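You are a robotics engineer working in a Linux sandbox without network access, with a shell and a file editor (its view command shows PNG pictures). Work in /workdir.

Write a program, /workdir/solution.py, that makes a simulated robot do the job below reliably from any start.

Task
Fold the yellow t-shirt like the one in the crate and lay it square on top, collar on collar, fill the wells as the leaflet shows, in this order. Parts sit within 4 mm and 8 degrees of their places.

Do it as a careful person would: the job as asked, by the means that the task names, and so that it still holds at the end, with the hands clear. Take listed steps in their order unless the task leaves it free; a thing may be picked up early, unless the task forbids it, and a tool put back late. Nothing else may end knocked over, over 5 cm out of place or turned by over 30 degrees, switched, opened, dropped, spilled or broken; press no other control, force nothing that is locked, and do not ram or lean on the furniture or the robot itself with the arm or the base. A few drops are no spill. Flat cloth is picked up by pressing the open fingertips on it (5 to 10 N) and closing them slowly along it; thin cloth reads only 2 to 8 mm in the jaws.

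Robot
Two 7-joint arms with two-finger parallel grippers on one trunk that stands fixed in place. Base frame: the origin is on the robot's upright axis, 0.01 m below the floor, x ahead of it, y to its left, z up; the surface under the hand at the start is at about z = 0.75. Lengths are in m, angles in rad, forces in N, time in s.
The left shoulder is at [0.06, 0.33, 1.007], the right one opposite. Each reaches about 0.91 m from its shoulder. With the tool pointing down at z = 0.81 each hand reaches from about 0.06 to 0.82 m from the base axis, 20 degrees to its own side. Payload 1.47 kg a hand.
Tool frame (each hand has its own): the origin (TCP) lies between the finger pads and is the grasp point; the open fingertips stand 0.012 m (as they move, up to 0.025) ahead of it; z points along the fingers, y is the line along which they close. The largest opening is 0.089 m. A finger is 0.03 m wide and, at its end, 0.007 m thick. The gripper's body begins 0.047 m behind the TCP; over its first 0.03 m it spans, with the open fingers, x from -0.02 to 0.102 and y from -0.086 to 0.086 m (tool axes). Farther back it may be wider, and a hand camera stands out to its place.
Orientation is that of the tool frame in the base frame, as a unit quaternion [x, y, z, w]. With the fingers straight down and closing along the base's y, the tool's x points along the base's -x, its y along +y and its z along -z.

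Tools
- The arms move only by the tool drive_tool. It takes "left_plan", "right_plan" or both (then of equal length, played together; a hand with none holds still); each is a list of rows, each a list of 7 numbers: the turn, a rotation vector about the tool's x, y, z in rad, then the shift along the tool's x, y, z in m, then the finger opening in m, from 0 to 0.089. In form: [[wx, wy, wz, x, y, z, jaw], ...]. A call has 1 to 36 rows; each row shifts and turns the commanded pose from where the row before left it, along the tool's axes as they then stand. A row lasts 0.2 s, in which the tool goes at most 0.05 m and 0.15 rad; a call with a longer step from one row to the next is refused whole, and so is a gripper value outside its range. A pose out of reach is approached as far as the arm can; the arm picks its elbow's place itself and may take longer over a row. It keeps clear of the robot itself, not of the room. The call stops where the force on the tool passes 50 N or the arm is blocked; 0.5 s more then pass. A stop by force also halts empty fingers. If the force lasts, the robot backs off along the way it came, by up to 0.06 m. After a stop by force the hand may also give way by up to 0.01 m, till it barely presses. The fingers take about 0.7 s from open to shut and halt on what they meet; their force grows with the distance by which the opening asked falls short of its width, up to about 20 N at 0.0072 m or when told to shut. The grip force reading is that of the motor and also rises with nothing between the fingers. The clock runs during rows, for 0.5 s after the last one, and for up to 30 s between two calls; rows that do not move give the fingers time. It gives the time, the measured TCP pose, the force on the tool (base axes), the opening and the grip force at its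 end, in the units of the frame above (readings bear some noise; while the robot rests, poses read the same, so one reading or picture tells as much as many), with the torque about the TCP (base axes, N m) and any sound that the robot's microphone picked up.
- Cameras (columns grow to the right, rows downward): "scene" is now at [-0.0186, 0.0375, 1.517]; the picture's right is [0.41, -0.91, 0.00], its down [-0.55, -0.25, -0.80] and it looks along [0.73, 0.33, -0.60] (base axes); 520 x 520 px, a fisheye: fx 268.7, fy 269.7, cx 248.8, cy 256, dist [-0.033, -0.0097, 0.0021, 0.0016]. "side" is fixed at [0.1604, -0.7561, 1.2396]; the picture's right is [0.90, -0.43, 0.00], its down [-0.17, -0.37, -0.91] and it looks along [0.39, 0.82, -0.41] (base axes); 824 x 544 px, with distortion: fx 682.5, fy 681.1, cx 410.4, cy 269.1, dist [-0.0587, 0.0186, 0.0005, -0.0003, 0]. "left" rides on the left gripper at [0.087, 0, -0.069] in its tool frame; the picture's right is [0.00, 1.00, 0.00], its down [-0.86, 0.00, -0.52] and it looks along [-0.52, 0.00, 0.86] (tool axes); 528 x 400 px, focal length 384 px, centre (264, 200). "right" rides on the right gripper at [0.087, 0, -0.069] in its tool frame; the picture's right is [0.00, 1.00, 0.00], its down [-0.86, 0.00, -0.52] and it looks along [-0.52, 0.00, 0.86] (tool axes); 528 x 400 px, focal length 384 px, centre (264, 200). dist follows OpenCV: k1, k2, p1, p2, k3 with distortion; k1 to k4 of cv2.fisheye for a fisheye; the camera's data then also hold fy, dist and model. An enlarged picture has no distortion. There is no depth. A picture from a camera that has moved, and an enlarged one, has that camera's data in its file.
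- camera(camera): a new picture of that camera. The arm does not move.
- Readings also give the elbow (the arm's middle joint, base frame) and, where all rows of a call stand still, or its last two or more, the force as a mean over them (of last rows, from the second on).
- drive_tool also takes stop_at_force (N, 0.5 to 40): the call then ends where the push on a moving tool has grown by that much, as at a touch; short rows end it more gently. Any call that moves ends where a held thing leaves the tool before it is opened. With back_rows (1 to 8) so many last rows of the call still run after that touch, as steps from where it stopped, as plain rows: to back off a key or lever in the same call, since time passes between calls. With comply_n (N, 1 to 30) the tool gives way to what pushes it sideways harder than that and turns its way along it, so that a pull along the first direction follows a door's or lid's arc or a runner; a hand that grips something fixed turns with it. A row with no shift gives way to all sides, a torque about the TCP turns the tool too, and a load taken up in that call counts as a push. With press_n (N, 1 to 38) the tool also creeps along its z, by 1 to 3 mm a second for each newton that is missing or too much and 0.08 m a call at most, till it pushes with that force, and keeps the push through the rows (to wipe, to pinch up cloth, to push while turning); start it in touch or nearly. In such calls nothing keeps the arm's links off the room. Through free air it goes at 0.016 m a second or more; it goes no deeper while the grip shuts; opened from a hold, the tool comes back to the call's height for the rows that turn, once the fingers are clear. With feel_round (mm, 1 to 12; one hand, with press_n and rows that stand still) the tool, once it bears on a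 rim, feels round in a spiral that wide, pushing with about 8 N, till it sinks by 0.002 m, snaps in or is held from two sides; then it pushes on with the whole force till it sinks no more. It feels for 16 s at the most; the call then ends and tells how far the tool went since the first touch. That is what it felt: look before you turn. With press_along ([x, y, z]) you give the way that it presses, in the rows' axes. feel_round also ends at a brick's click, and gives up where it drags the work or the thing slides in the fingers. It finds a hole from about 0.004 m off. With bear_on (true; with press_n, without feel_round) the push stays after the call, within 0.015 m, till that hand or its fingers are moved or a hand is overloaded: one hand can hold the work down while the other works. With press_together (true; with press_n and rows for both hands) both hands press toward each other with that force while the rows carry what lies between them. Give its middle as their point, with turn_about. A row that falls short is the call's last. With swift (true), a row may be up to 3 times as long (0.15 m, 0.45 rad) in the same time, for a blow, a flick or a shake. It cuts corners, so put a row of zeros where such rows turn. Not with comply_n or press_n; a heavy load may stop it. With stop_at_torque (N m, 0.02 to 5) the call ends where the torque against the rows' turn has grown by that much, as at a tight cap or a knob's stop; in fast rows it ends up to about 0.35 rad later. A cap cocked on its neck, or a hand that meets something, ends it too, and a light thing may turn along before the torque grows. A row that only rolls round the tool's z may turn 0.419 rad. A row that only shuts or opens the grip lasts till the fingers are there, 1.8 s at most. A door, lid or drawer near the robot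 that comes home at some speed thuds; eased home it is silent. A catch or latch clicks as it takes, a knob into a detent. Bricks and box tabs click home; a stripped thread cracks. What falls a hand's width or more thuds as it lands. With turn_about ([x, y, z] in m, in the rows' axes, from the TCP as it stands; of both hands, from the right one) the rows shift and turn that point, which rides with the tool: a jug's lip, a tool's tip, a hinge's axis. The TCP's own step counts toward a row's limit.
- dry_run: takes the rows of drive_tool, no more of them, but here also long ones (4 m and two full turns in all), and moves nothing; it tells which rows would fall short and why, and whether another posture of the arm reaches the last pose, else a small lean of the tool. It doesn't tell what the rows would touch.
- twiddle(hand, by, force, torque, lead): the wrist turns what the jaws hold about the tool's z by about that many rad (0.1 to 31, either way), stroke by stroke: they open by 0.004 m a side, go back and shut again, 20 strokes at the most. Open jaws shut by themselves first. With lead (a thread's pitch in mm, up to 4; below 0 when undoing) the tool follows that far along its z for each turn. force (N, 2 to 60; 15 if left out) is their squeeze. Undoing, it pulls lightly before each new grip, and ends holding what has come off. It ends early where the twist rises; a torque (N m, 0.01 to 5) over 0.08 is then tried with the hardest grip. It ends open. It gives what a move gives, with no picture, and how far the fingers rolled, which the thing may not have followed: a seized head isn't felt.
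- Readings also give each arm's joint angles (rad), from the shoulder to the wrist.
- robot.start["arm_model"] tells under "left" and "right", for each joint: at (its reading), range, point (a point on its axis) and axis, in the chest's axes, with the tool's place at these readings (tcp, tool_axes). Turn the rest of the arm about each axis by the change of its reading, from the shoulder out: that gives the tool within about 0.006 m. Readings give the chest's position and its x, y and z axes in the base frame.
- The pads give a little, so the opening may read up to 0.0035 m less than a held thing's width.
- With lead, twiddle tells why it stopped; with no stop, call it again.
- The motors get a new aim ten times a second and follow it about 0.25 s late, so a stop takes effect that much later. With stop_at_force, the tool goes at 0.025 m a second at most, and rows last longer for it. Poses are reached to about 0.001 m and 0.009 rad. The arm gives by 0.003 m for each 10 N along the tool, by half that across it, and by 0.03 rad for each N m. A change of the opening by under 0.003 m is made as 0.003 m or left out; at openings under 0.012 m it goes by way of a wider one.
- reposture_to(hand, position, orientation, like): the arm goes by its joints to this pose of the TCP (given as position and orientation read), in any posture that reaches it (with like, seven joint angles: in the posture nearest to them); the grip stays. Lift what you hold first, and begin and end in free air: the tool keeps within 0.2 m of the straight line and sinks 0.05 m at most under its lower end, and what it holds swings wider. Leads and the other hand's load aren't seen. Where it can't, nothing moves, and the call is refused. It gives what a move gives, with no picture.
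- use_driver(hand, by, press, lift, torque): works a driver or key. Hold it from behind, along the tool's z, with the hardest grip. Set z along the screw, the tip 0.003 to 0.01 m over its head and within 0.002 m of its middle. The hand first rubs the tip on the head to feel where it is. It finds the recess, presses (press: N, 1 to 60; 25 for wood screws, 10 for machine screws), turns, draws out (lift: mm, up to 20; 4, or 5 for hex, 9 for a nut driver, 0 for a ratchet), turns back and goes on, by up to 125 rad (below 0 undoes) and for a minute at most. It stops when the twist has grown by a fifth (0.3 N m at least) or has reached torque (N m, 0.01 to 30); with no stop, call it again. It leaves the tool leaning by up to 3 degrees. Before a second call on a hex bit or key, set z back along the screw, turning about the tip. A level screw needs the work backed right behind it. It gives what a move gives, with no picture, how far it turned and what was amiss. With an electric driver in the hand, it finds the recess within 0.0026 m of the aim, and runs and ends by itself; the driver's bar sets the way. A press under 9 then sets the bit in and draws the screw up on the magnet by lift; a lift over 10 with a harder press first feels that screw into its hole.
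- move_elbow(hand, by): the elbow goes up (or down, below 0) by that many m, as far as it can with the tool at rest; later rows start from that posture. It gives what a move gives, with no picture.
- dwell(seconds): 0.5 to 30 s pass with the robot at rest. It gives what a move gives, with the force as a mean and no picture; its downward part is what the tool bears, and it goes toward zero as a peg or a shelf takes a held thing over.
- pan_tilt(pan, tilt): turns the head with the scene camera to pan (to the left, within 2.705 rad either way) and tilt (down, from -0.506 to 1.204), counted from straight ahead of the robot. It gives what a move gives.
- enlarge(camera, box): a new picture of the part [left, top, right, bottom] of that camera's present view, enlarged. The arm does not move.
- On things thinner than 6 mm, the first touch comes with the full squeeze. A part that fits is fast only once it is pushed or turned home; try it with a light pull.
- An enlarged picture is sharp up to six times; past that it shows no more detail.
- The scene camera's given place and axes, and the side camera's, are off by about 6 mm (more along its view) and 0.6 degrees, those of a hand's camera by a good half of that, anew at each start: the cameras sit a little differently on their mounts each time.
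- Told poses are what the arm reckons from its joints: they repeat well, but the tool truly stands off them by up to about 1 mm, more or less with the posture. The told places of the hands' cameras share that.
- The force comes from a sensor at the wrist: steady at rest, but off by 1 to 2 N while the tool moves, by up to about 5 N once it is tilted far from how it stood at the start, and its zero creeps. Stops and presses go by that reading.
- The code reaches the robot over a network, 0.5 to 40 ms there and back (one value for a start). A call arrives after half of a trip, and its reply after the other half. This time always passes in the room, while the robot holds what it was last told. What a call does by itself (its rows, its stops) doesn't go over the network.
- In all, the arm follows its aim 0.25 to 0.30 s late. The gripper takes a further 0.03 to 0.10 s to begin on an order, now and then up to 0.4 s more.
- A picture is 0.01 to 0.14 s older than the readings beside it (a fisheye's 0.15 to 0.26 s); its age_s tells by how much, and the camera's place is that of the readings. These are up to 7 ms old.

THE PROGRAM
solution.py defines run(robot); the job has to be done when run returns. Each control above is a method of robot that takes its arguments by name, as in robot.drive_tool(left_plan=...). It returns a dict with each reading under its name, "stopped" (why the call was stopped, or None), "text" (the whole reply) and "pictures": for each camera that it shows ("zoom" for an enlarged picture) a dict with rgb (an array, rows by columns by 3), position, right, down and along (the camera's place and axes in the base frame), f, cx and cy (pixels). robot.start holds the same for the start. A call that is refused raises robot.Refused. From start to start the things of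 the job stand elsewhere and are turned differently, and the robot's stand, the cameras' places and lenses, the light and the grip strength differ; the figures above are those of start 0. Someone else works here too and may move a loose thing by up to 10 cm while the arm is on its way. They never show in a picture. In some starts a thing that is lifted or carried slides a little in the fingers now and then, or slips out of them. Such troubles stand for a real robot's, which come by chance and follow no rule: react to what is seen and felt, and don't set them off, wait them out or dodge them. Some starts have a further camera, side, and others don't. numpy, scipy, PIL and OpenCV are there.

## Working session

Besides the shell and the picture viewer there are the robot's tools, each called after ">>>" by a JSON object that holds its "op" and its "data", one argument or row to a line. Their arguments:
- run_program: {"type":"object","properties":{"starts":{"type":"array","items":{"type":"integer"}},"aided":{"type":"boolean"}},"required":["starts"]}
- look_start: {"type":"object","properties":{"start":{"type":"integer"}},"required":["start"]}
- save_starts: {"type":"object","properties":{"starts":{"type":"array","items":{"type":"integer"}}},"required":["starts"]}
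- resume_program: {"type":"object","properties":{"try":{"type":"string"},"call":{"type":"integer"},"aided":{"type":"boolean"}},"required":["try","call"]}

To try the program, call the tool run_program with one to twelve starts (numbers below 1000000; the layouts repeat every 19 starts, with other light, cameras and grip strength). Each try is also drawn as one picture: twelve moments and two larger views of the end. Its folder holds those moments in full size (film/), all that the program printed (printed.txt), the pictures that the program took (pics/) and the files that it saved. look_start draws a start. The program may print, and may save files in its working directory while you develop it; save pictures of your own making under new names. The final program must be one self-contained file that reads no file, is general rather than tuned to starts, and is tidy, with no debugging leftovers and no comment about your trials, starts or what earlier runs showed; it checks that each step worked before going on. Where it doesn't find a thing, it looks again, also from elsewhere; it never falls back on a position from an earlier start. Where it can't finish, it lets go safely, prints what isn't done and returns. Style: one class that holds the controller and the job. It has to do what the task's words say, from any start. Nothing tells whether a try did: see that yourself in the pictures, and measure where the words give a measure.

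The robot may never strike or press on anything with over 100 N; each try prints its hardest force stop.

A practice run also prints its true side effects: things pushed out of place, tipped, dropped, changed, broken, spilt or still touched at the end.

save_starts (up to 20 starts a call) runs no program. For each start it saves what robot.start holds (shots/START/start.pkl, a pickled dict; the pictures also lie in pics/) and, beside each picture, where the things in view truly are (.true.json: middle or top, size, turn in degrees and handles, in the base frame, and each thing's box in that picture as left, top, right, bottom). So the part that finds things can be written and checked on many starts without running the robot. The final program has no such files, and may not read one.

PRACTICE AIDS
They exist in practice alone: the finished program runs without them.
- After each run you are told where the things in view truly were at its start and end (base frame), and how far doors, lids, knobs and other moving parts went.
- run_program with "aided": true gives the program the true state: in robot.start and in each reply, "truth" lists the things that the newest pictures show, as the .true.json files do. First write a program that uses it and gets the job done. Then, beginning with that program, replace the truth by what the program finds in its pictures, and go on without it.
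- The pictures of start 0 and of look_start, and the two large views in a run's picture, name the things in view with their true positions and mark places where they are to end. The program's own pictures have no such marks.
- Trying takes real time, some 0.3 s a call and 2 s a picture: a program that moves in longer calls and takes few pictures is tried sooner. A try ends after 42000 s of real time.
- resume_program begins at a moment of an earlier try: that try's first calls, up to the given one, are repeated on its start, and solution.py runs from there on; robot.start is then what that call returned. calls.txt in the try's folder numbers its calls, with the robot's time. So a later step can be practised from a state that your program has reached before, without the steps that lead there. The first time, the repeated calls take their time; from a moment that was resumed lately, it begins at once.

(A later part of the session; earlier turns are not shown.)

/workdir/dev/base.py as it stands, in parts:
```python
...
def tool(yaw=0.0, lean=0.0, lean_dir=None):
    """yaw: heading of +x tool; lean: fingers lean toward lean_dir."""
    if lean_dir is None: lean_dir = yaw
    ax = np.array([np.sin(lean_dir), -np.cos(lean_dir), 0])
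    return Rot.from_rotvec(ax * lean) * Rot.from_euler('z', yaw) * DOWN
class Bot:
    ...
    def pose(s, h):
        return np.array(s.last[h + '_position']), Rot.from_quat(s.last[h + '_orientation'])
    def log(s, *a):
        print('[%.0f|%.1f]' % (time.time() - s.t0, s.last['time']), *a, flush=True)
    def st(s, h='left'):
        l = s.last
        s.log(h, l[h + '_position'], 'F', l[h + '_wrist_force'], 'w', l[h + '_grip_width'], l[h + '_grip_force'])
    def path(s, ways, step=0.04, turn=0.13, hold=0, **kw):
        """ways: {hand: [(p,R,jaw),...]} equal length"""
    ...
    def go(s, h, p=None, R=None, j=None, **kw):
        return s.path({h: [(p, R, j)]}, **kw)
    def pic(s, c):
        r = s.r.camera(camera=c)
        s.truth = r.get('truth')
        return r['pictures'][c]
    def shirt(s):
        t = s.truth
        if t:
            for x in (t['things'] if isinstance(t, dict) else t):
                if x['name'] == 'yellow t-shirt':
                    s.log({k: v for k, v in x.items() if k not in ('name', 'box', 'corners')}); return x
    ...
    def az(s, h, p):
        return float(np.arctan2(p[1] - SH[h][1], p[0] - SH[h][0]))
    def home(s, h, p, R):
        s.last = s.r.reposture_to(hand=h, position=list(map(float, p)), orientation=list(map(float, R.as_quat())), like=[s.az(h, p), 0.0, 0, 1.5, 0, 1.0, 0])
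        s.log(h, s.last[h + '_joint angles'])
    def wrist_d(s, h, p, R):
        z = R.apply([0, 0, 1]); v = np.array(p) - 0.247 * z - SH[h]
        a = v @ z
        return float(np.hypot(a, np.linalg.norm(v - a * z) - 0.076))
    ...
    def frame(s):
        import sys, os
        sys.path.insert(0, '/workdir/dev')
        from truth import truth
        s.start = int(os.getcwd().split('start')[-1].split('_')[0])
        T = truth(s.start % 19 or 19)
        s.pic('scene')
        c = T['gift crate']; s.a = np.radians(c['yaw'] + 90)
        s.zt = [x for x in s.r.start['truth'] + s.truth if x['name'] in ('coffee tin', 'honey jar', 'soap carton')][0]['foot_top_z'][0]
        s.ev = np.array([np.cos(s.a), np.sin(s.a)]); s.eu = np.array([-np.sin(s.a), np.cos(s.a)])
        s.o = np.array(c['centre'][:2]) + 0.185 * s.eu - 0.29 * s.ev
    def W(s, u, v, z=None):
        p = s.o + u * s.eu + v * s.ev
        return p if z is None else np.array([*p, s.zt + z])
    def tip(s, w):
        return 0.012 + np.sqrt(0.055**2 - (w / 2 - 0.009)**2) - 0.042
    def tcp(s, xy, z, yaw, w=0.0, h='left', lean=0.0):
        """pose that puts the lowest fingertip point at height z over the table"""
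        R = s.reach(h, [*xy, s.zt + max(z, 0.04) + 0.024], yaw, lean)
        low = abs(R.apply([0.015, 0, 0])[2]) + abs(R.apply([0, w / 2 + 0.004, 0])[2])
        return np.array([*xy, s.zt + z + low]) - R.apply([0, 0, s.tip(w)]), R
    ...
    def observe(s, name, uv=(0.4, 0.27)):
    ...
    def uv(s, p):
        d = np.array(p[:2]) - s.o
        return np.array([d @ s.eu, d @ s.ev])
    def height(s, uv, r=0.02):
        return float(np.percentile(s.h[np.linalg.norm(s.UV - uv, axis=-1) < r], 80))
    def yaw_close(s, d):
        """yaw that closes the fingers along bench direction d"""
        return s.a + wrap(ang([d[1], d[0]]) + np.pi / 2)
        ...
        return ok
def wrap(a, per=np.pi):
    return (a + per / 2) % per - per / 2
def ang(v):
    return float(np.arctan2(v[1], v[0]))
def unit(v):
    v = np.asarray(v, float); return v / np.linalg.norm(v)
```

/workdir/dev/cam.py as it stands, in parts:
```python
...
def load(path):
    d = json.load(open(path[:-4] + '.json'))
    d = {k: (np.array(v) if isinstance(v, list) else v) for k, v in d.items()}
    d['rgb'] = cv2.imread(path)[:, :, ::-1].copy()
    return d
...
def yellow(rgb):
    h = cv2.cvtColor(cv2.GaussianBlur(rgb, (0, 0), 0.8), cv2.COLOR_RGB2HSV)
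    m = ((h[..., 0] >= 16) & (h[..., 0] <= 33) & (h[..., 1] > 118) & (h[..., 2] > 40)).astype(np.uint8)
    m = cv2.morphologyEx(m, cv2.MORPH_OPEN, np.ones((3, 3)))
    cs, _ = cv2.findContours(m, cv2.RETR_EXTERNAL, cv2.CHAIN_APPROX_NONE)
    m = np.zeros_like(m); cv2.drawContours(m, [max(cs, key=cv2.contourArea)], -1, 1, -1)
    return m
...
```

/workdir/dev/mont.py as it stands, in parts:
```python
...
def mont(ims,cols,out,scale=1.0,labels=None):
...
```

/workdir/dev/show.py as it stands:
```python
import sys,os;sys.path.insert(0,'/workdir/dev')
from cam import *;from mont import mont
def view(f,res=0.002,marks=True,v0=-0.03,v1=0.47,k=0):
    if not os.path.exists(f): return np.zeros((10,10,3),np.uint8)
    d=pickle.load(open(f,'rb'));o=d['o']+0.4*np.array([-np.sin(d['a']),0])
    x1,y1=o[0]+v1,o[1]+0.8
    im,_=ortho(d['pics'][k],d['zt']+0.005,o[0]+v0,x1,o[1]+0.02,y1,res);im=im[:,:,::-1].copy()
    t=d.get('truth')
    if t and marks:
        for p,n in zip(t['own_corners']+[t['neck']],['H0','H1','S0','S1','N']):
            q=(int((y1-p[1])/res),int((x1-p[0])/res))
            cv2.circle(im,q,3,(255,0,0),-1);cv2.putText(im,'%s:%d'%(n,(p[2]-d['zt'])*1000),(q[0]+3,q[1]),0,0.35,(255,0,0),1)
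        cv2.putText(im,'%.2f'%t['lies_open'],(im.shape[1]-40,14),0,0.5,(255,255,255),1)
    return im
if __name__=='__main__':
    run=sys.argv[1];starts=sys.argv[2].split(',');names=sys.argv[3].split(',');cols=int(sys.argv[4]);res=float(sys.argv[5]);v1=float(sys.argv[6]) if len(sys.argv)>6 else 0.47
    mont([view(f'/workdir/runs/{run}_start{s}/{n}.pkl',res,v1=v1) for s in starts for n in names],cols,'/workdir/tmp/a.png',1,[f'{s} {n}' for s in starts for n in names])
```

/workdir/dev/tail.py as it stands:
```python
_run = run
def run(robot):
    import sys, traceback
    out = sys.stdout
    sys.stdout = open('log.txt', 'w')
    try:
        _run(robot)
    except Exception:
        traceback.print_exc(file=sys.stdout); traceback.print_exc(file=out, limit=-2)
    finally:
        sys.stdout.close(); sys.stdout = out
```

>>> {"op": "run_program", "data": {
  "starts": [5,13,24,32,43,51,62,70,81,89,100,108],
  "aided": true
}}

```text
start 5: the program ran to its end; ended at 115 s after 56 calls; force stops 0; side effects: none; picture: runs/006_start5/film.png
truly, at the start (base frame, m): yellow t-shirt middle [0.538, 0.395, 0.775], its own corners (two of the hem, then the upper outer ends) [[0.483, 0.374, 0.754], [0.511, 0.419, 0.751], [0.547, 0.361, 0.75], [0.542, 0.541, 0.756]], the middle of its top edge [0.58, 0.431, 0.751], 21% lying open; coffee tin middle [0.506, -0.328, 0.796], turned 65.0 degrees; honey jar middle [0.484, -0.128, 0.781], turned -164.0 degrees; nut tin middle [0.595, -0.529, 0.777], turned 84.0 degrees; soap carton middle [0.477, -0.244, 0.784], turned -68.0 degrees; folded yellow t-shirt middle [0.708, -0.233, 0.767], turned -88.0 degrees; gift crate middle [0.713, -0.282, 0.767], turned -87.0 degrees
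truly, at the end (base frame, m): yellow t-shirt middle [0.678, 0.044, 0.77], its own corners (two of the hem, then the upper outer ends) [[0.761, 0.036, 0.77], [0.744, 0.134, 0.752], [0.869, 0.065, 0.752], [0.429, 0.12, 0.757]], the middle of its top edge [0.669, -0.001, 0.753], 23% lying open; coffee tin middle [0.506, -0.328, 0.796], turned 65.0 degrees; honey jar middle [0.484, -0.128, 0.781], turned -164.0 degrees; nut tin middle [0.595, -0.529, 0.777], turned 84.0 degrees; soap carton middle [0.477, -0.244, 0.784], turned -68.0 degrees

start 13: the program ran to its end; ended at 122 s after 54 calls; force stops 0; side effects: none; picture: runs/006_start13/film.png
truly, at the start (base frame, m): yellow t-shirt middle [0.67, 0.317, 0.764], its own corners (two of the hem, then the upper outer ends) [[0.611, 0.313, 0.743], [0.65, 0.349, 0.74], [0.669, 0.282, 0.739], [0.715, 0.456, 0.745]], the middle of its top edge [0.72, 0.341, 0.74], 21% lying open; coffee tin middle [0.466, -0.247, 0.785], turned -179.0 degrees; honey jar middle [0.444, -0.131, 0.77], turned -75.0 degrees; nut tin middle [0.41, -0.386, 0.766], turned -109.0 degrees; soap carton middle [0.461, -0.025, 0.773], turned 100.0 degrees; folded yellow t-shirt middle [0.664, -0.228, 0.756], turned -96.0 degrees; gift crate middle [0.663, -0.278, 0.756], turned -95.0 degrees
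truly, at the end (base frame, m): yellow t-shirt middle [0.741, 0.629, 0.757], its own corners (two of the hem, then the upper outer ends) [[0.813, 0.715, 0.749], [0.829, 0.618, 0.74], [0.905, 0.572, 0.742], [0.496, 0.605, 0.746]], the middle of its top edge [0.692, 0.688, 0.739], 27% lying open; coffee tin middle [0.466, -0.247, 0.785], turned -179.0 degrees; honey jar middle [0.444, -0.131, 0.77], turned -75.0 degrees; nut tin middle [0.41, -0.386, 0.766], turned -109.0 degrees; soap carton middle [0.461, -0.025, 0.773], turned 100.0 degrees; gift crate middle [0.663, -0.278, 0.756], turned -95.0 degrees

start 24: the program ran to its end; ended at 133 s after 56 calls; force stops 0; side effects: none; picture: runs/006_start24/film.png
truly, at the start (base frame, m): yellow t-shirt middle [0.538, 0.395, 0.77], its own corners (two of the hem, then the upper outer ends) [[0.483, 0.374, 0.749], [0.511, 0.419, 0.745], [0.547, 0.361, 0.745], [0.542, 0.541, 0.751]], the middle of its top edge [0.58, 0.431, 0.745], 21% lying open; coffee tin middle [0.506, -0.328, 0.791], turned 65.0 degrees; honey jar middle [0.484, -0.128, 0.776], turned -164.0 degrees; nut tin middle [0.595, -0.529, 0.772], turned 84.0 degrees; soap carton middle [0.477, -0.244, 0.779], turned -68.0 degrees; gift crate middle [0.713, -0.282, 0.762], turned -87.0 degrees; folded yellow t-shirt middle [0.708, -0.233, 0.762], turned -88.0 degrees
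truly, at the end (base frame, m): yellow t-shirt middle [0.668, 0.185, 0.755], its own corners (two of the hem, then the upper outer ends) [[0.668, -0.033, 0.756], [0.76, 0.154, 0.76], [0.883, 0.309, 0.759], [0.393, 0.231, 0.75]], the middle of its top edge [0.656, 0.224, 0.749], 52% lying open; coffee tin middle [0.506, -0.328, 0.791], turned 65.0 degrees; honey jar middle [0.484, -0.128, 0.776], turned -164.0 degrees; nut tin middle [0.595, -0.529, 0.772], turned 84.0 degrees; soap carton middle [0.477, -0.244, 0.779], turned -68.0 degrees

start 32: the program ran to its end; ended at 124 s after 56 calls; force stops 0; side effects: none; picture: runs/006_start32/film.png
truly, at the start (base frame, m): yellow t-shirt middle [0.715, 0.263, 0.772], its own corners (two of the hem, then the upper outer ends) [[0.656, 0.258, 0.751], [0.696, 0.295, 0.747], [0.714, 0.228, 0.746], [0.76, 0.402, 0.752]], the middle of its top edge [0.765, 0.287, 0.747], 21% lying open; coffee tin middle [0.511, -0.301, 0.793], turned -179.0 degrees; honey jar middle [0.489, -0.185, 0.778], turned -75.0 degrees; nut tin middle [0.456, -0.44, 0.773], turned -109.0 degrees; soap carton middle [0.507, -0.079, 0.78], turned 100.0 degrees; gift crate middle [0.708, -0.332, 0.763], turned -95.0 degrees; folded yellow t-shirt middle [0.71, -0.282, 0.764], turned -96.0 degrees
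truly, at the end (base frame, m): yellow t-shirt middle [0.662, 0.156, 0.754], its own corners (two of the hem, then the upper outer ends) [[0.728, 0.058, 0.747], [0.787, 0.141, 0.761], [0.847, 0.328, 0.755], [0.458, 0.192, 0.682]], the middle of its top edge [0.651, 0.301, 0.747], 55% lying open; coffee tin middle [0.511, -0.301, 0.793], turned -179.0 degrees; honey jar middle [0.489, -0.185, 0.778], turned -75.0 degrees; nut tin middle [0.456, -0.44, 0.773], turned -109.0 degrees; soap carton middle [0.507, -0.079, 0.78], turned 100.0 degrees

start 43: the program ran to its end; ended at 116 s after 54 calls; force stops 0; side effects: none; picture: runs/006_start43/film.png
truly, at the start (base frame, m): yellow t-shirt middle [0.538, 0.395, 0.768], its own corners (two of the hem, then the upper outer ends) [[0.483, 0.374, 0.747], [0.511, 0.419, 0.743], [0.547, 0.361, 0.743], [0.542, 0.541, 0.749]], the middle of its top edge [0.58, 0.431, 0.743], 21% lying open; coffee tin middle [0.506, -0.328, 0.789], turned 65.0 degrees; honey jar middle [0.484, -0.128, 0.774], turned -164.0 degrees; nut tin middle [0.595, -0.529, 0.77], turned 84.0 degrees; soap carton middle [0.477, -0.244, 0.777], turned -68.0 degrees; gift crate middle [0.713, -0.282, 0.76], turned -87.0 degrees; folded yellow t-shirt middle [0.708, -0.233, 0.76], turned -88.0 degrees
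truly, at the end (base frame, m): yellow t-shirt middle [0.676, 0.093, 0.76], its own corners (two of the hem, then the upper outer ends) [[0.744, 0.028, 0.743], [0.817, 0.086, 0.756], [0.87, 0.168, 0.756], [0.405, 0.149, 0.744]], the middle of its top edge [0.665, 0.133, 0.75], 35% lying open; coffee tin middle [0.506, -0.328, 0.789], turned 65.0 degrees; honey jar middle [0.484, -0.128, 0.774], turned -164.0 degrees; nut tin middle [0.595, -0.529, 0.77], turned 84.0 degrees; soap carton middle [0.477, -0.244, 0.777], turned -68.0 degrees

start 51: the program ran to its end; ended at 121 s after 56 calls; force stops 0; side effects: none; picture: runs/006_start51/film.png
truly, at the start (base frame, m): yellow t-shirt middle [0.67, 0.317, 0.764], its own corners (two of the hem, then the upper outer ends) [[0.611, 0.313, 0.743], [0.65, 0.349, 0.74], [0.669, 0.282, 0.739], [0.715, 0.456, 0.745]], the middle of its top edge [0.72, 0.341, 0.74], 21% lying open; coffee tin middle [0.466, -0.247, 0.785], turned -179.0 degrees; honey jar middle [0.444, -0.131, 0.77], turned -75.0 degrees; nut tin middle [0.41, -0.386, 0.766], turned -109.0 degrees; soap carton middle [0.461, -0.025, 0.773], turned 100.0 degrees; folded yellow t-shirt middle [0.664, -0.228, 0.756], turned -96.0 degrees; gift crate middle [0.663, -0.278, 0.756], turned -95.0 degrees
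truly, at the end (base frame, m): yellow t-shirt middle [0.662, 0.146, 0.749], its own corners (two of the hem, then the upper outer ends) [[0.767, 0.115, 0.768], [0.791, 0.107, 0.739], [0.736, 0.061, 0.745], [0.485, 0.364, 0.748]], the middle of its top edge [0.719, 0.225, 0.742], 41% lying open; coffee tin middle [0.466, -0.247, 0.785], turned -179.0 degrees; honey jar middle [0.444, -0.131, 0.77], turned -75.0 degrees; nut tin middle [0.41, -0.386, 0.766], turned -109.0 degrees; soap carton middle [0.461, -0.025, 0.773], turned 100.0 degrees; gift crate middle [0.663, -0.278, 0.756], turned -95.0 degrees

start 62: the program ran to its end; ended at 120 s after 56 calls; force stops 0; side effects: none; picture: runs/006_start62/film.png
truly, at the start (base frame, m): yellow t-shirt middle [0.538, 0.395, 0.776], its own corners (two of the hem, then the upper outer ends) [[0.483, 0.374, 0.755], [0.511, 0.419, 0.751], [0.547, 0.361, 0.75], [0.542, 0.541, 0.756]], the middle of its top edge [0.58, 0.431, 0.751], 21% lying open; coffee tin middle [0.506, -0.328, 0.797], turned 65.0 degrees; honey jar middle [0.484, -0.128, 0.782], turned -164.0 degrees; nut tin middle [0.595, -0.529, 0.777], turned 84.0 degrees; soap carton middle [0.477, -0.244, 0.784], turned -68.0 degrees; folded yellow t-shirt middle [0.708, -0.233, 0.768], turned -88.0 degrees; gift crate middle [0.713, -0.282, 0.767], turned -87.0 degrees
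truly, at the end (base frame, m): yellow t-shirt middle [0.67, 0.073, 0.765], its own corners (two of the hem, then the upper outer ends) [[0.67, 0.121, 0.76], [0.748, 0.11, 0.751], [0.796, 0.203, 0.756], [0.465, 0.171, 0.758]], the middle of its top edge [0.618, 0.113, 0.755], 38% lying open; coffee tin middle [0.506, -0.328, 0.797], turned 65.0 degrees; honey jar middle [0.484, -0.128, 0.782], turned -164.0 degrees; nut tin middle [0.595, -0.529, 0.777], turned 84.0 degrees; soap carton middle [0.477, -0.244, 0.784], turned -68.0 degrees

start 70: the program ran to its end; ended at 123 s after 56 calls; force stops 0; side effects: none; picture: runs/006_start70/film.png
truly, at the start (base frame, m): yellow t-shirt middle [0.67, 0.317, 0.767], its own corners (two of the hem, then the upper outer ends) [[0.611, 0.313, 0.746], [0.65, 0.349, 0.742], [0.669, 0.282, 0.742], [0.715, 0.456, 0.748]], the middle of its top edge [0.72, 0.341, 0.742], 21% lying open; coffee tin middle [0.466, -0.247, 0.788], turned -179.0 degrees; honey jar middle [0.444, -0.131, 0.773], turned -75.0 degrees; nut tin middle [0.41, -0.386, 0.768], turned -109.0 degrees; soap carton middle [0.461, -0.025, 0.775], turned 100.0 degrees; folded yellow t-shirt middle [0.664, -0.228, 0.759], turned -96.0 degrees; gift crate middle [0.663, -0.278, 0.758], turned -95.0 degrees; leaflet middle [0.961, -0.192, 0.873], turned -100.0 degrees
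truly, at the end (base frame, m): yellow t-shirt middle [0.683, 0.075, 0.758], its own corners (two of the hem, then the upper outer ends) [[0.672, 0.176, 0.749], [0.756, 0.181, 0.743], [0.851, 0.16, 0.744], [0.45, 0.094, 0.749]], the middle of its top edge [0.631, 0.139, 0.745], 36% lying open; coffee tin middle [0.466, -0.247, 0.788], turned -179.0 degrees; honey jar middle [0.444, -0.131, 0.773], turned -75.0 degrees; nut tin middle [0.41, -0.386, 0.768], turned -109.0 degrees; soap carton middle [0.461, -0.025, 0.775], turned 100.0 degrees; gift crate middle [0.663, -0.278, 0.758], turned -95.0 degrees; folded yellow t-shirt middle [0.664, -0.228, 0.759], turned -96.0 degrees

start 81: the program ran to its end; ended at 130 s after 56 calls; force stops 0; side effects: none; picture: runs/006_start81/film.png
truly, at the start (base frame, m): yellow t-shirt middle [0.538, 0.395, 0.767], its own corners (two of the hem, then the upper outer ends) [[0.483, 0.374, 0.747], [0.511, 0.419, 0.743], [0.547, 0.361, 0.742], [0.542, 0.541, 0.748]], the middle of its top edge [0.58, 0.431, 0.743], 21% lying open; coffee tin middle [0.506, -0.328, 0.788], turned 65.0 degrees; honey jar middle [0.484, -0.128, 0.773], turned -164.0 degrees; nut tin middle [0.595, -0.529, 0.769], turned 84.0 degrees; soap carton middle [0.477, -0.244, 0.776], turned -68.0 degrees; gift crate middle [0.713, -0.282, 0.759], turned -87.0 degrees; folded yellow t-shirt middle [0.708, -0.233, 0.759], turned -88.0 degrees
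truly, at the end (base frame, m): yellow t-shirt middle [0.669, 0.003, 0.762], its own corners (two of the hem, then the upper outer ends) [[0.642, 0.083, 0.753], [0.754, 0.129, 0.754], [0.782, -0.044, 0.761], [0.531, -0.006, 0.749]], the middle of its top edge [0.673, -0.023, 0.812], 29% lying open; coffee tin middle [0.506, -0.328, 0.788], turned 65.0 degrees; honey jar middle [0.484, -0.128, 0.773], turned -164.0 degrees; nut tin middle [0.595, -0.529, 0.769], turned 84.0 degrees; soap carton middle [0.477, -0.244, 0.776], turned -68.0 degrees

start 89: the program ran to its end; ended at 131 s after 56 calls; force stops 0; side effects: none; picture: runs/006_start89/film.png
truly, at the start (base frame, m): yellow t-shirt middle [0.679, 0.417, 0.776], its own corners (two of the hem, then the upper outer ends) [[0.62, 0.412, 0.755], [0.659, 0.449, 0.751], [0.678, 0.382, 0.75], [0.724, 0.556, 0.756]], the middle of its top edge [0.729, 0.441, 0.751], 21% lying open; coffee tin middle [0.475, -0.147, 0.797], turned -179.0 degrees; honey jar middle [0.453, -0.031, 0.782], turned -75.0 degrees; nut tin middle [0.419, -0.286, 0.777], turned -109.0 degrees; soap carton middle [0.47, 0.075, 0.784], turned 100.0 degrees; folded yellow t-shirt middle [0.673, -0.128, 0.768], turned -96.0 degrees; gift crate middle [0.672, -0.178, 0.767], turned -95.0 degrees
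truly, at the end (base frame, m): yellow t-shirt middle [0.726, 0.7, 0.767], its own corners (two of the hem, then the upper outer ends) [[0.738, 0.768, 0.756], [0.809, 0.704, 0.751], [0.891, 0.758, 0.75], [0.48, 0.615, 0.757]], the middle of its top edge [0.697, 0.729, 0.757], 29% lying open; coffee tin middle [0.473, -0.148, 0.797], turned 180.0 degrees; honey jar middle [0.453, -0.031, 0.782], turned -75.0 degrees; nut tin middle [0.419, -0.286, 0.777], turned -109.0 degrees; soap carton middle [0.47, 0.075, 0.784], turned 100.0 degrees; gift crate middle [0.653, -0.203, 0.767], turned -95.0 degrees

start 100: the program ran to its end; ended at 113 s after 56 calls; force stops 0; side effects: none; picture: runs/006_start100/film.png
truly, at the start (base frame, m): yellow t-shirt middle [0.538, 0.395, 0.768], its own corners (two of the hem, then the upper outer ends) [[0.483, 0.374, 0.747], [0.511, 0.419, 0.743], [0.547, 0.361, 0.743], [0.542, 0.541, 0.749]], the middle of its top edge [0.58, 0.431, 0.743], 21% lying open; coffee tin middle [0.506, -0.328, 0.789], turned 65.0 degrees; honey jar middle [0.484, -0.128, 0.774], turned -164.0 degrees; nut tin middle [0.595, -0.529, 0.769], turned 84.0 degrees; soap carton middle [0.477, -0.244, 0.776], turned -68.0 degrees; gift crate middle [0.713, -0.282, 0.759], turned -87.0 degrees; folded yellow t-shirt middle [0.708, -0.233, 0.76], turned -88.0 degrees
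truly, at the end (base frame, m): yellow t-shirt middle [0.654, 0.129, 0.76], its own corners (two of the hem, then the upper outer ends) [[0.663, -0.059, 0.753], [0.659, 0.222, 0.746], [0.709, 0.194, 0.792], [0.436, 0.238, 0.746]], the middle of its top edge [0.648, 0.1, 0.765], 31% lying open; coffee tin middle [0.506, -0.328, 0.789], turned 65.0 degrees; honey jar middle [0.484, -0.128, 0.774], turned -164.0 degrees; nut tin middle [0.595, -0.529, 0.769], turned 84.0 degrees; soap carton middle [0.477, -0.244, 0.776], turned -68.0 degrees

start 108: the program ran to its end; ended at 129 s after 56 calls; force stops 0; side effects: none; picture: runs/006_start108/film.png
truly, at the start (base frame, m): yellow t-shirt middle [0.67, 0.317, 0.761], its own corners (two of the hem, then the upper outer ends) [[0.611, 0.313, 0.74], [0.65, 0.349, 0.736], [0.669, 0.282, 0.735], [0.715, 0.456, 0.741]], the middle of its top edge [0.72, 0.341, 0.736], 21% lying open; coffee tin middle [0.466, -0.247, 0.782], turned -179.0 degrees; honey jar middle [0.444, -0.131, 0.767], turned -75.0 degrees; nut tin middle [0.41, -0.386, 0.762], turned -109.0 degrees; soap carton middle [0.461, -0.025, 0.769], turned 100.0 degrees; folded yellow t-shirt middle [0.664, -0.228, 0.753], turned -96.0 degrees; gift crate middle [0.663, -0.278, 0.752], turned -95.0 degrees
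truly, at the end (base frame, m): yellow t-shirt middle [0.673, 0.134, 0.747], its own corners (two of the hem, then the upper outer ends) [[0.646, 0.381, 0.736], [0.849, 0.208, 0.736], [0.751, 0.092, 0.771], [0.499, 0.261, 0.744]], the middle of its top edge [0.585, 0.017, 0.736], 49% lying open; coffee tin middle [0.466, -0.247, 0.782], turned -179.0 degrees; honey jar middle [0.444, -0.131, 0.767], turned -75.0 degrees; nut tin middle [0.41, -0.386, 0.762], turned -109.0 degrees; soap carton middle [0.461, -0.025, 0.769], turned 100.0 degrees; gift crate middle [0.663, -0.278, 0.752], turned -95.0 degrees
```

```bash
cd /workdir; for d in runs/006_*; do echo $d $(tail -1 $d/log.txt | cut -c1-12) $(grep -o 'w 0.0[01][0-9]*' $d/log.txt | tr -d 'w\n') $(grep STOP $d/log.txt); done; python3 dev/show.py 006 5,13,24,32,43,51,62,70,81,89,100,108 s1,s2,s3,s4 8 0.003 0.58
```

```text
runs/006_start100 [833|113.1] 0.0024 0.002 0.006 0.0048 0.0028 0.0028 0.0036 0.0032
runs/006_start108 [982|129.1] 0.0026 0.0026 0.0063 0.0063 0.0079 0.0076 0.0043 0.0043
runs/006_start13 [936|121.9] 0.0027 0.0027 0.006 0.0065
runs/006_start24 [908|132.7] 0.0026 0.0026 0.0043 0.0043 0.0036 0.0036 0.0033 0.0026
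runs/006_start32 [951|123.8] 0.002 0.002 0.004 0.004 0.0044 0.0044 0.0036 0.0036
runs/006_start43 [822|116.3] 0.0026 0.0026 0.004 0.004
runs/006_start5 [975|115.0] 0.0021 0.0021 0.0036 0.0036 0.004 0.004 0.0072 0.0044
runs/006_start51 [909|120.8] 0.0029 0.0029 0.0044 0.0044 0.0039 0.0039 0.0039 0.0039
runs/006_start62 [890|120.0] 0.0023 0.0023 0.0036 0.0036 0.004 0.004 0.0053 0.005
runs/006_start70 [895|122.5] 0.0027 0.0024 0.0041 0.0041 0.0041 0.0041 0.0041 0.0041
runs/006_start81 [976|129.7] 0.0029 0.0026 0.0029 0.0029 0.0029 0.0029 0.0083 0.0051
runs/006_start89 [1066|131.4] 0.0025 0.0025 0.0055 0.0051 0.0131 0.0123 0.0087 0.008
```

View /workdir/tmp/a.png

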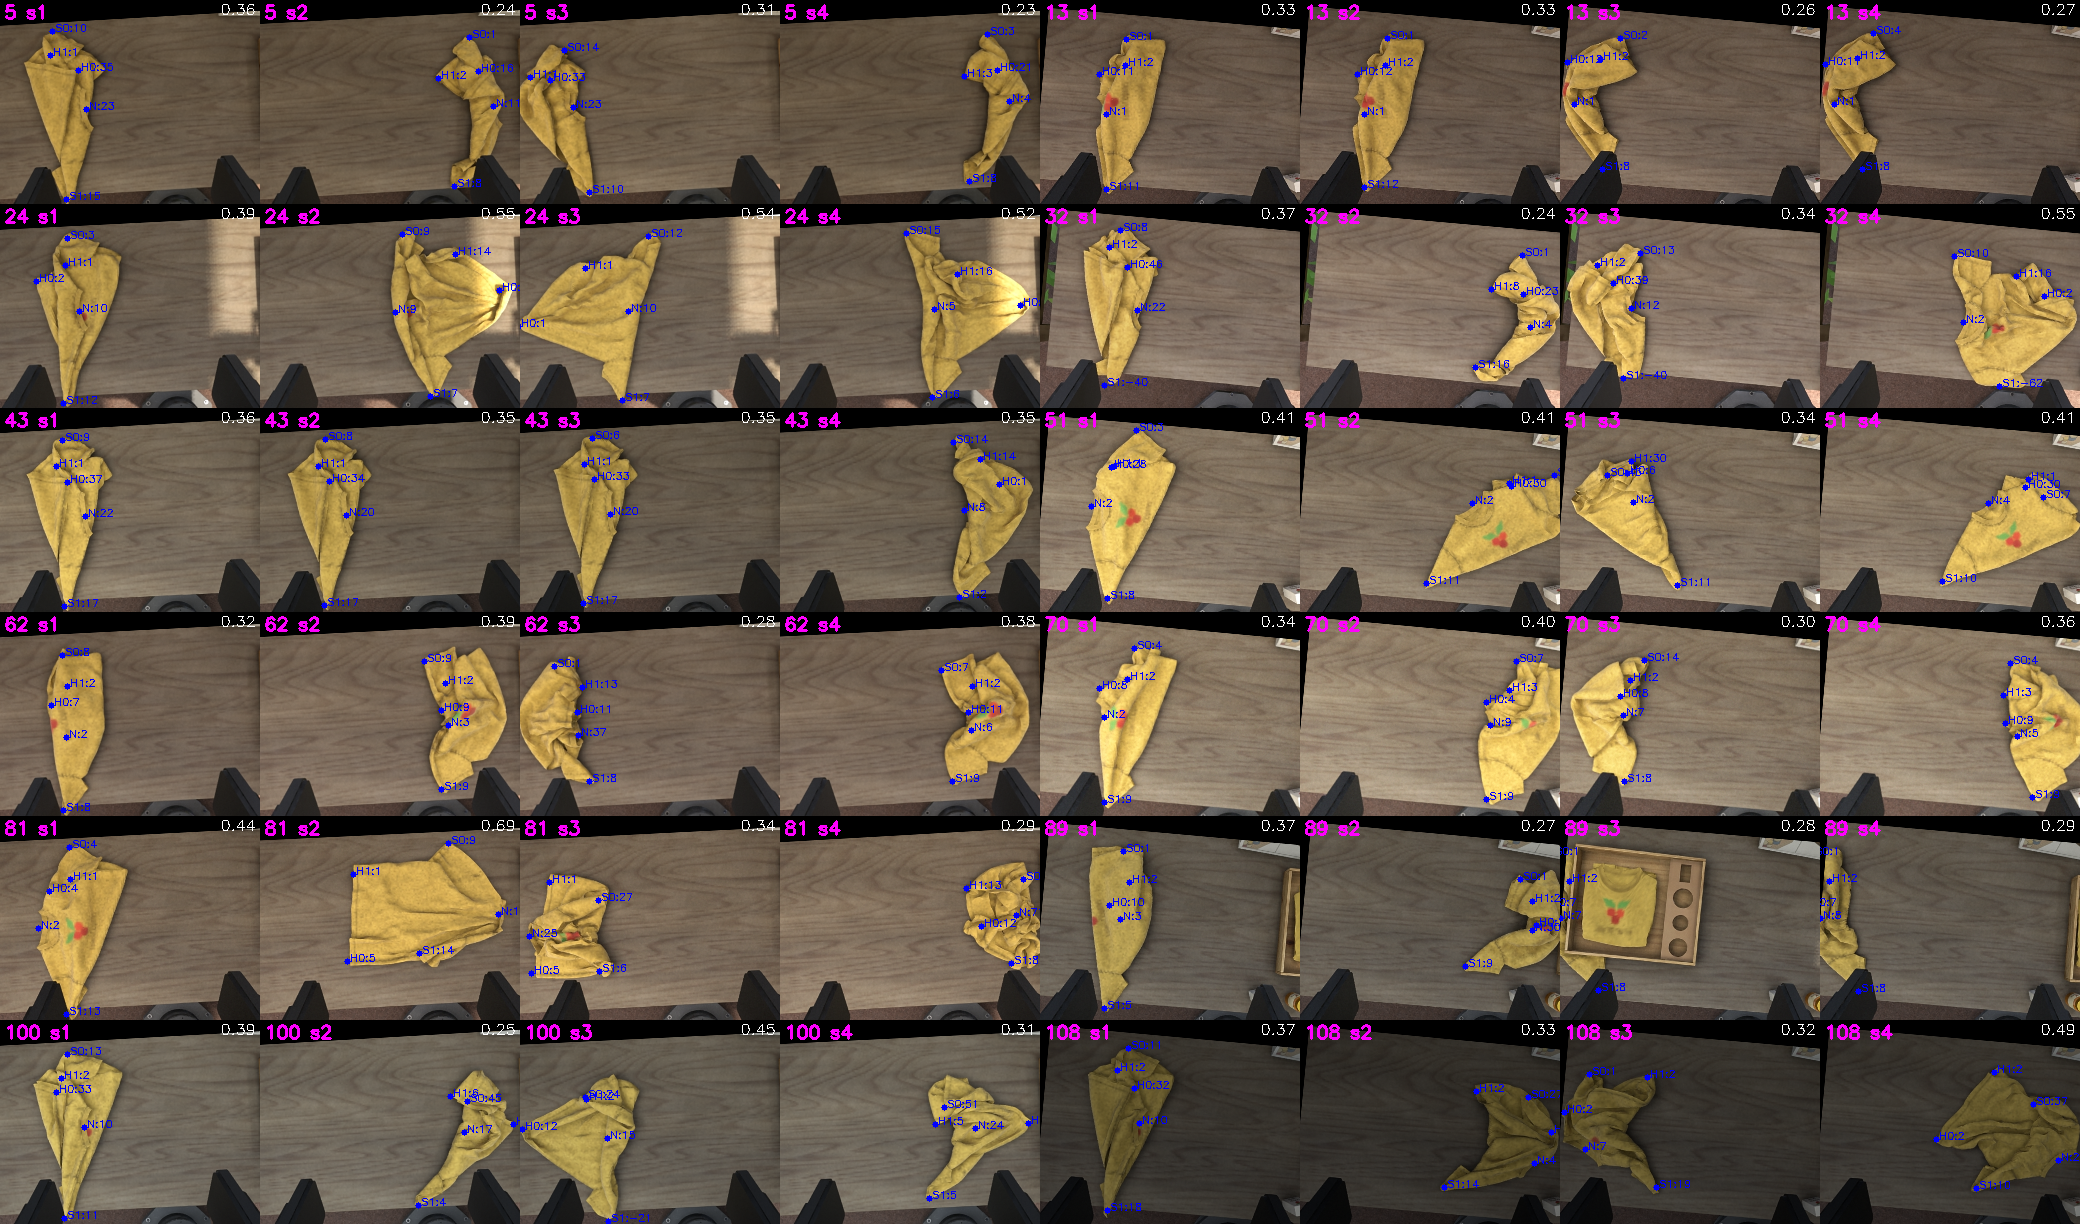

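```bash
cd /workdir
python3 - <<'E'
import sys,time;sys.path.insert(0,'dev')
from show import *
for f in ['006_start81/s2','006_start24/s2','005_start18/s1','005_start3/s1']:
    im=view(f'runs/{f}.pkl',0.002,False,-0.03,0.58);d=pickle.load(open(f'runs/{f}.pkl','rb'))
    print(yellow(im[:,:,::-1].copy()).sum()*4e-6/d['truth']['lies_open'],d['truth'])
D=[]
for f in glob.glob('runs/00[56]*/s*.pkl'):
    t=pickle.load(open(f,'rb'))['truth']
    if t:
        P=np.array(t['own_corners']+[t['neck']]);D.append(np.linalg.norm(P[:,None]-P,axis=-1))
print(np.max(D,0).round(3))
mont([view(f'runs/006_start81/{n}.pkl',0.001,True,-0.03,0.58) for n in ('s1','s2')],2,'tmp/a.png')
E
grep -A3 drag runs/006_start81/log.txt | head -5
```

```text
0.18710144927536232 {'name': 'yellow t-shirt', 'centre': [0.681, 0.189, 0.75], 'corners': [[0.826, 0.412, 0.751], [0.525, 0.425, 0.75], [0.622, -0.014, 0.755], [0.827, 0.048, 0.75]], 'top_z': 0.778, 'own_corners': [[0.535, 0.426, 0.746], [0.798, 0.407, 0.742], [0.891, 0.121, 0.75], [0.559, 0.208, 0.755]], 'lies_open': 0.69, 'neck': [0.676, -0.029, 0.754]}
0.17583272727272725 {'name': 'yellow t-shirt', 'centre': [0.67, 0.174, 0.755], 'corners': [[0.884, 0.251, 0.752], [0.632, 0.29, 0.76], [0.392, 0.167, 0.744], [0.716, -0.064, 0.761]], 'top_z': 0.788, 'own_corners': [[0.714, -0.03, 0.762], [0.82, 0.102, 0.758], [0.88, 0.261, 0.753], [0.395, 0.175, 0.751]], 'lies_open': 0.55, 'neck': [0.647, 0.28, 0.753]}
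0.17895319148936173 {'name': 'yellow t-shirt', 'centre': [0.711, 0.326, 0.741], 'corners': [[0.86, 0.438, 0.745], [0.692, 0.577, 0.733], [0.664, 0.029, 0.736], [0.684, 0.022, 0.744]], 'top_z': 0.78, 'own_corners': [[0.684, 0.411, 0.773], [0.684, 0.569, 0.733], [0.748, 0.531, 0.745], [0.684, 0.028, 0.74]], 'lies_open': 0.47, 'neck': [0.728, 0.298, 0.745]}
0.1785767441860465 {'name': 'yellow t-shirt', 'centre': [0.669, 0.255, 0.754], 'corners': [[0.808, 0.368, 0.741], [0.602, 0.501, 0.744], [0.532, 0.348, 0.746], [0.667, 0.037, 0.752]], 'top_z': 0.784, 'own_corners': [[0.687, 0.36, 0.741], [0.702, 0.195, 0.74], [0.68, 0.24, 0.747], [0.615, 0.5, 0.744]], 'lies_open': 0.43, 'neck': [0.805, 0.307, 0.74]}
[[0.    0.302 0.513 0.393 0.489]
 [0.302 0.    0.377 0.541 0.485]
 [0.513 0.377 0.    0.512 0.277]
 [0.393 0.541 0.512 0.    0.28 ]
 [0.489 0.485 0.277 0.28  0.   ]]
[287|40.3] drag [0.672 0.257] [[0.642, 0.257, 0.05], [0.13, 0.27, 0.05], [0.07, 0.27, 0.015]]
[307|45.8] left [0.6362, 0.5714, 0.7654] F [-0.3, 0.1, 1.2] w 0.0496 0.3
[392|53.1] left [0.6362, 0.5713, 0.7672] F [0.6, -0.5, 2.9] w 0.0029 13.2
[457|57.9] left [0.6777, -0.0264, 0.7788] F [-0.2, 0.3, 0.0] w 0.0029 13.9
--
```

View /workdir/tmp/a.png

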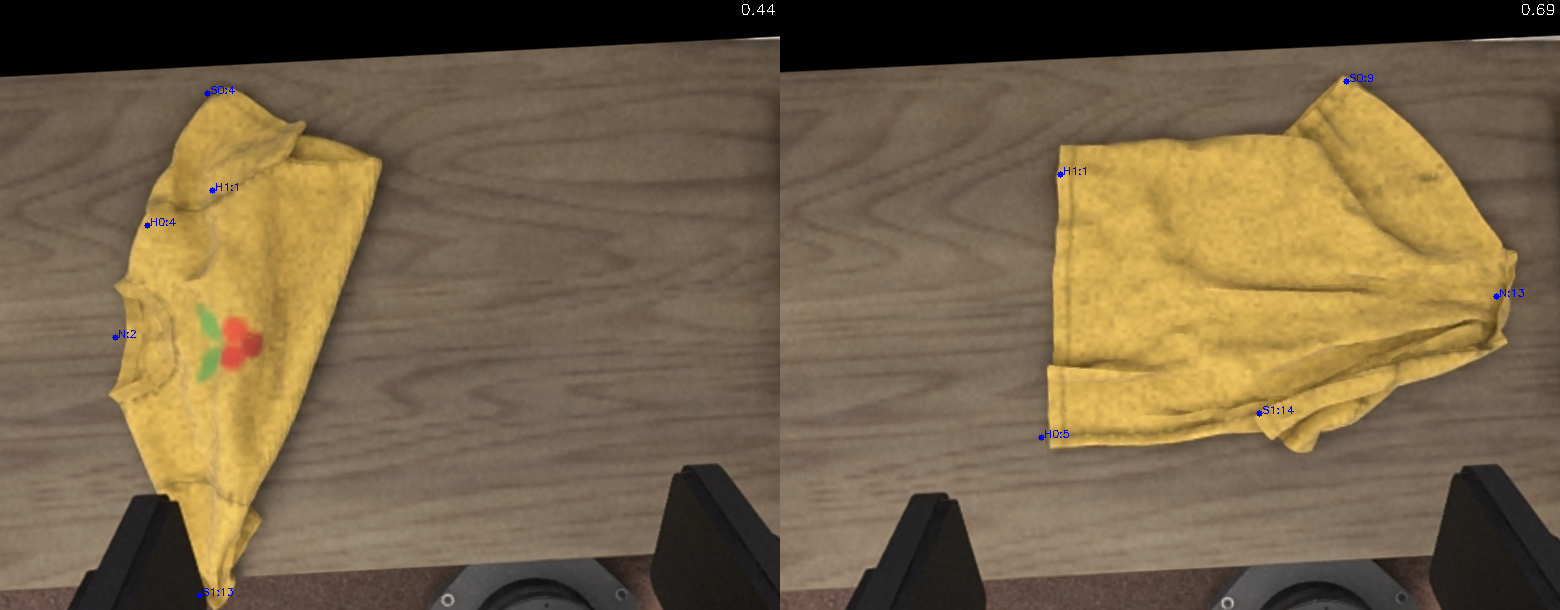

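```bash
cd /workdir
python3 - <<'E'
s=open('dev/base.py').read()
s=s.replace("        s.o = np.array(c['centre'][:2]) + 0.185 * s.eu - 0.29 * s.ev\n","""        s.o = np.array(c['centre'][:2]) + 0.185 * s.eu - 0.29 * s.ev
        x = [x for x in s.r.start['truth'] + s.truth if x['name'] in ('coffee tin', 'nut tin', 'soap carton')][0]
        s.o += np.array(x['centre'][:2]) - T[x['name']]['centre'][:2]
""")
s=s.replace("def wrap(a,",'''    def grip_pose(s, h, xy, yaw, w=0.05):
        """lean only about the closing axis; deviate in yaw if need be"""
        best = None
        for dy in np.arange(-1.6, 1.61, 0.1):
            y = s.az(h, xy) + wrap(yaw + dy - s.az(h, xy))
            for lean in np.arange(0, 1.01, 0.05):
                R = tool(y, lean); p = np.array([*xy, s.zt + 0.015 * np.sin(lean)]) - R.apply([0, 0, s.tip(w)])
                if max(s.wrist_d(h, p, R), s.wrist_d(h, p + [0, 0, 0.06], R)) < 0.632:
                    c = abs(dy) + 1.5 * lean
                    if best is None or c < best[0]: best = c, p, R, y, lean
                    break
        return best and best[1:]
    def nips(s, G, w=0.05, rows=2, force=6):
        """G: {hand:(uv, closing dir)}"""
        P = {h: s.grip_pose(h, s.W(*g), s.yaw_close(d), w) for h, (g, d) in G.items()}
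        s.log('nips', {h: (np.round(G[h][0], 3), P[h] and np.round(P[h][2:], 2)) for h in G})
        if not all(P.values()): return False
        up = lambda z: np.array([0, 0, z])
        hs = {h: s.height(G[h][0]) if hasattr(s, 'h') else 0.03 for h in G}
        s.path({h: [(P[h][0] + up(0.07), P[h][1], w), (P[h][0] + up(0.008 + 0.3 * hs[h]),)] for h in G})
        for h in G:
            s.go(h, P[h][0] - up(0.004), stop_at_force=3, step=0.005)
        Q = {h: s.pose(h)[0] - up(max(0, force - s.last[h + '_wrist_force'][2]) * 0.0003) for h in G}
        for h in G: s.st(h)
        s.path({h: [(Q[h], None, w)] + [(Q[h] + up(s.tip(x) - s.tip(w)), None, x) for x in np.linspace(w, 0, rows + 1)[1:]] for h in G})
        for h in G: s.st(h)
        s.yaws = {**getattr(s, 'yaws', {}), **{h: P[h][2] for h in G}}
        return all(s.last[h + '_grip_width'] > 0.0008 for h in G)
    def let_go(s, hs, w=0.03):
        s.path({h: [(s.pose(h)[0] + [0, 0, 0.002], None, w), (s.pose(h)[0] + [0, 0, 0.004], None, w), (s.pose(h)[0] + [0, 0, 0.09], None, w)] for h in hs})
    def corner(s, e, inset=0.018):
        e = s.P[np.argmin(np.linalg.norm(s.P - e, axis=1))]
        d = unit(e - s.P[np.linalg.norm(s.P - e, axis=1) < 0.05].mean(0))
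        return e - d * inset, d
    def park(s):
        s.go('right', [0.45, -0.3, 1.05], tool(0.3, 0.3))
def wrap(a,''')
open('dev/base.py','w').write(s)
E
cat > dev/e5.py <<'E'
def cast(b, gr, gl, span, L, var):
    u0 = 0.40 - span / 2; turn = np.arctan2(*(gl - gr)[::-1])
    def both(v, z, lean=0.6):
        return {h: b.tcp(b.W(u, v), z, b.yaws[h] + turn, h=h, lean=lean) for h, u in (('right', u0), ('left', u0 + span))}
    def run(pts, **kw):
        P = [both(*p) for p in pts]
        b.path({h: [p[h] for p in P] for h in ('left', 'right')}, **kw); b.st('left'); b.st('right')
    b.path({h: [(b.pose(h)[0] + [0, 0, 0.06],), both(0.12, L + 0.08)[h], both(-0.15, L + 0.06)[h]] for h in ('left', 'right')}, step=0.049)
    b.st('left'); b.st('right'); b.pic('scene'); b.shirt()
    pts = [[(-0.02, L + 0.06), (0.11, L + 0.03), (0.20, L - 0.07), (0.16, L - 0.2), (0.03, 0.02)],
           [(-0.02, L + 0.08), (0.11, L + 0.08), (0.20, L + 0.0), (0.16, L - 0.13), (0.03, 0.02)],
           [(-0.02, L + 0.05), (0.10, L + 0.0), (0.20, L - 0.09), (0.20, L - 0.22), (0.03, 0.02)]][var]
    run(pts, step=0.149, turn=0.44, swift=True)
    b.let_go(['left', 'right']); b.park()
def run(robot):
    b = Bot(robot); b.frame(); b.truth = robot.start['truth']; t = b.shirt()
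    k = [5, 13, 24, 8, 43, 51, 62, 70, 81, 27, 100, 108].index(b.start)
    m = np.array(t['centre'][:2]); c = np.array(t['own_corners'][3][:2])
    a = ang(c - m) - np.arctan2(145, -10)
    Q = np.array([[np.cos(a), -np.sin(a)], [np.sin(a), np.cos(a)]])
    b.home('right', [0.4, -0.35, 1.1], tool(0, 0.3))
    b.home('left', [0.5, 0.35, 1.15], tool(0, 0.54))
    b.last = robot.pan_tilt(pan=0.7, tilt=0.8)
    g = m + Q @ [-0.012, 0.135]; yaw = wrap(a)
    var = k % 3; along = (k // 3) % 2; rows = 1 + k // 6
    b.nips({'left': (b.uv(g), [np.cos(a - b.a), -np.sin(a - b.a)])}, 0.06, rows)
    b.path({'left': [b.tcp(g, 0.1, yaw), b.tcp(b.W(0.74, 0.25), 0.58, 0), b.tcp(b.W(0.45, 0.2), 0.29, 0), b.tcp(b.W(0.2, 0.15), 0.04, 0), b.tcp(b.W(0.12, 0.15), 0.015, 0)]}, step=0.1, turn=0.3, swift=True); b.st()
    b.let_go(['left'])
    for i in range(4):
        t = b.observe('s%d' % (i + 1))
        if i == 3: break
        C = [b.uv(c) for c in t['own_corners']]
        if i == 0:
            r = b.P[np.argmin(b.P[:, 0])]; l = b.P[np.argmax(np.linalg.norm(b.P - r, axis=1))]; span = np.linalg.norm(r - l) - 0.03; L = 0.36
        elif i == 1:
            r, l = C[3], C[2]; span = 0.49; L = 0.37
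        else:
            r, l = sorted(C[:2], key=lambda c: c[0]); span = 0.33; L = 0.46
        G = {'right': b.corner(r), 'left': b.corner(l)}
        if not along: G = {h: (g, [d[1], -d[0]]) for h, (g, d) in G.items()}
        if b.nips(G, 0.05, rows):
            cast(b, G['right'][0], G['left'][0], span, L, var)
        else:
            b.let_go(['left', 'right']); b.park()
E
cat dev/cam.py dev/base.py dev/e5.py dev/tail.py > solution.py
```

```text
(no output)
```

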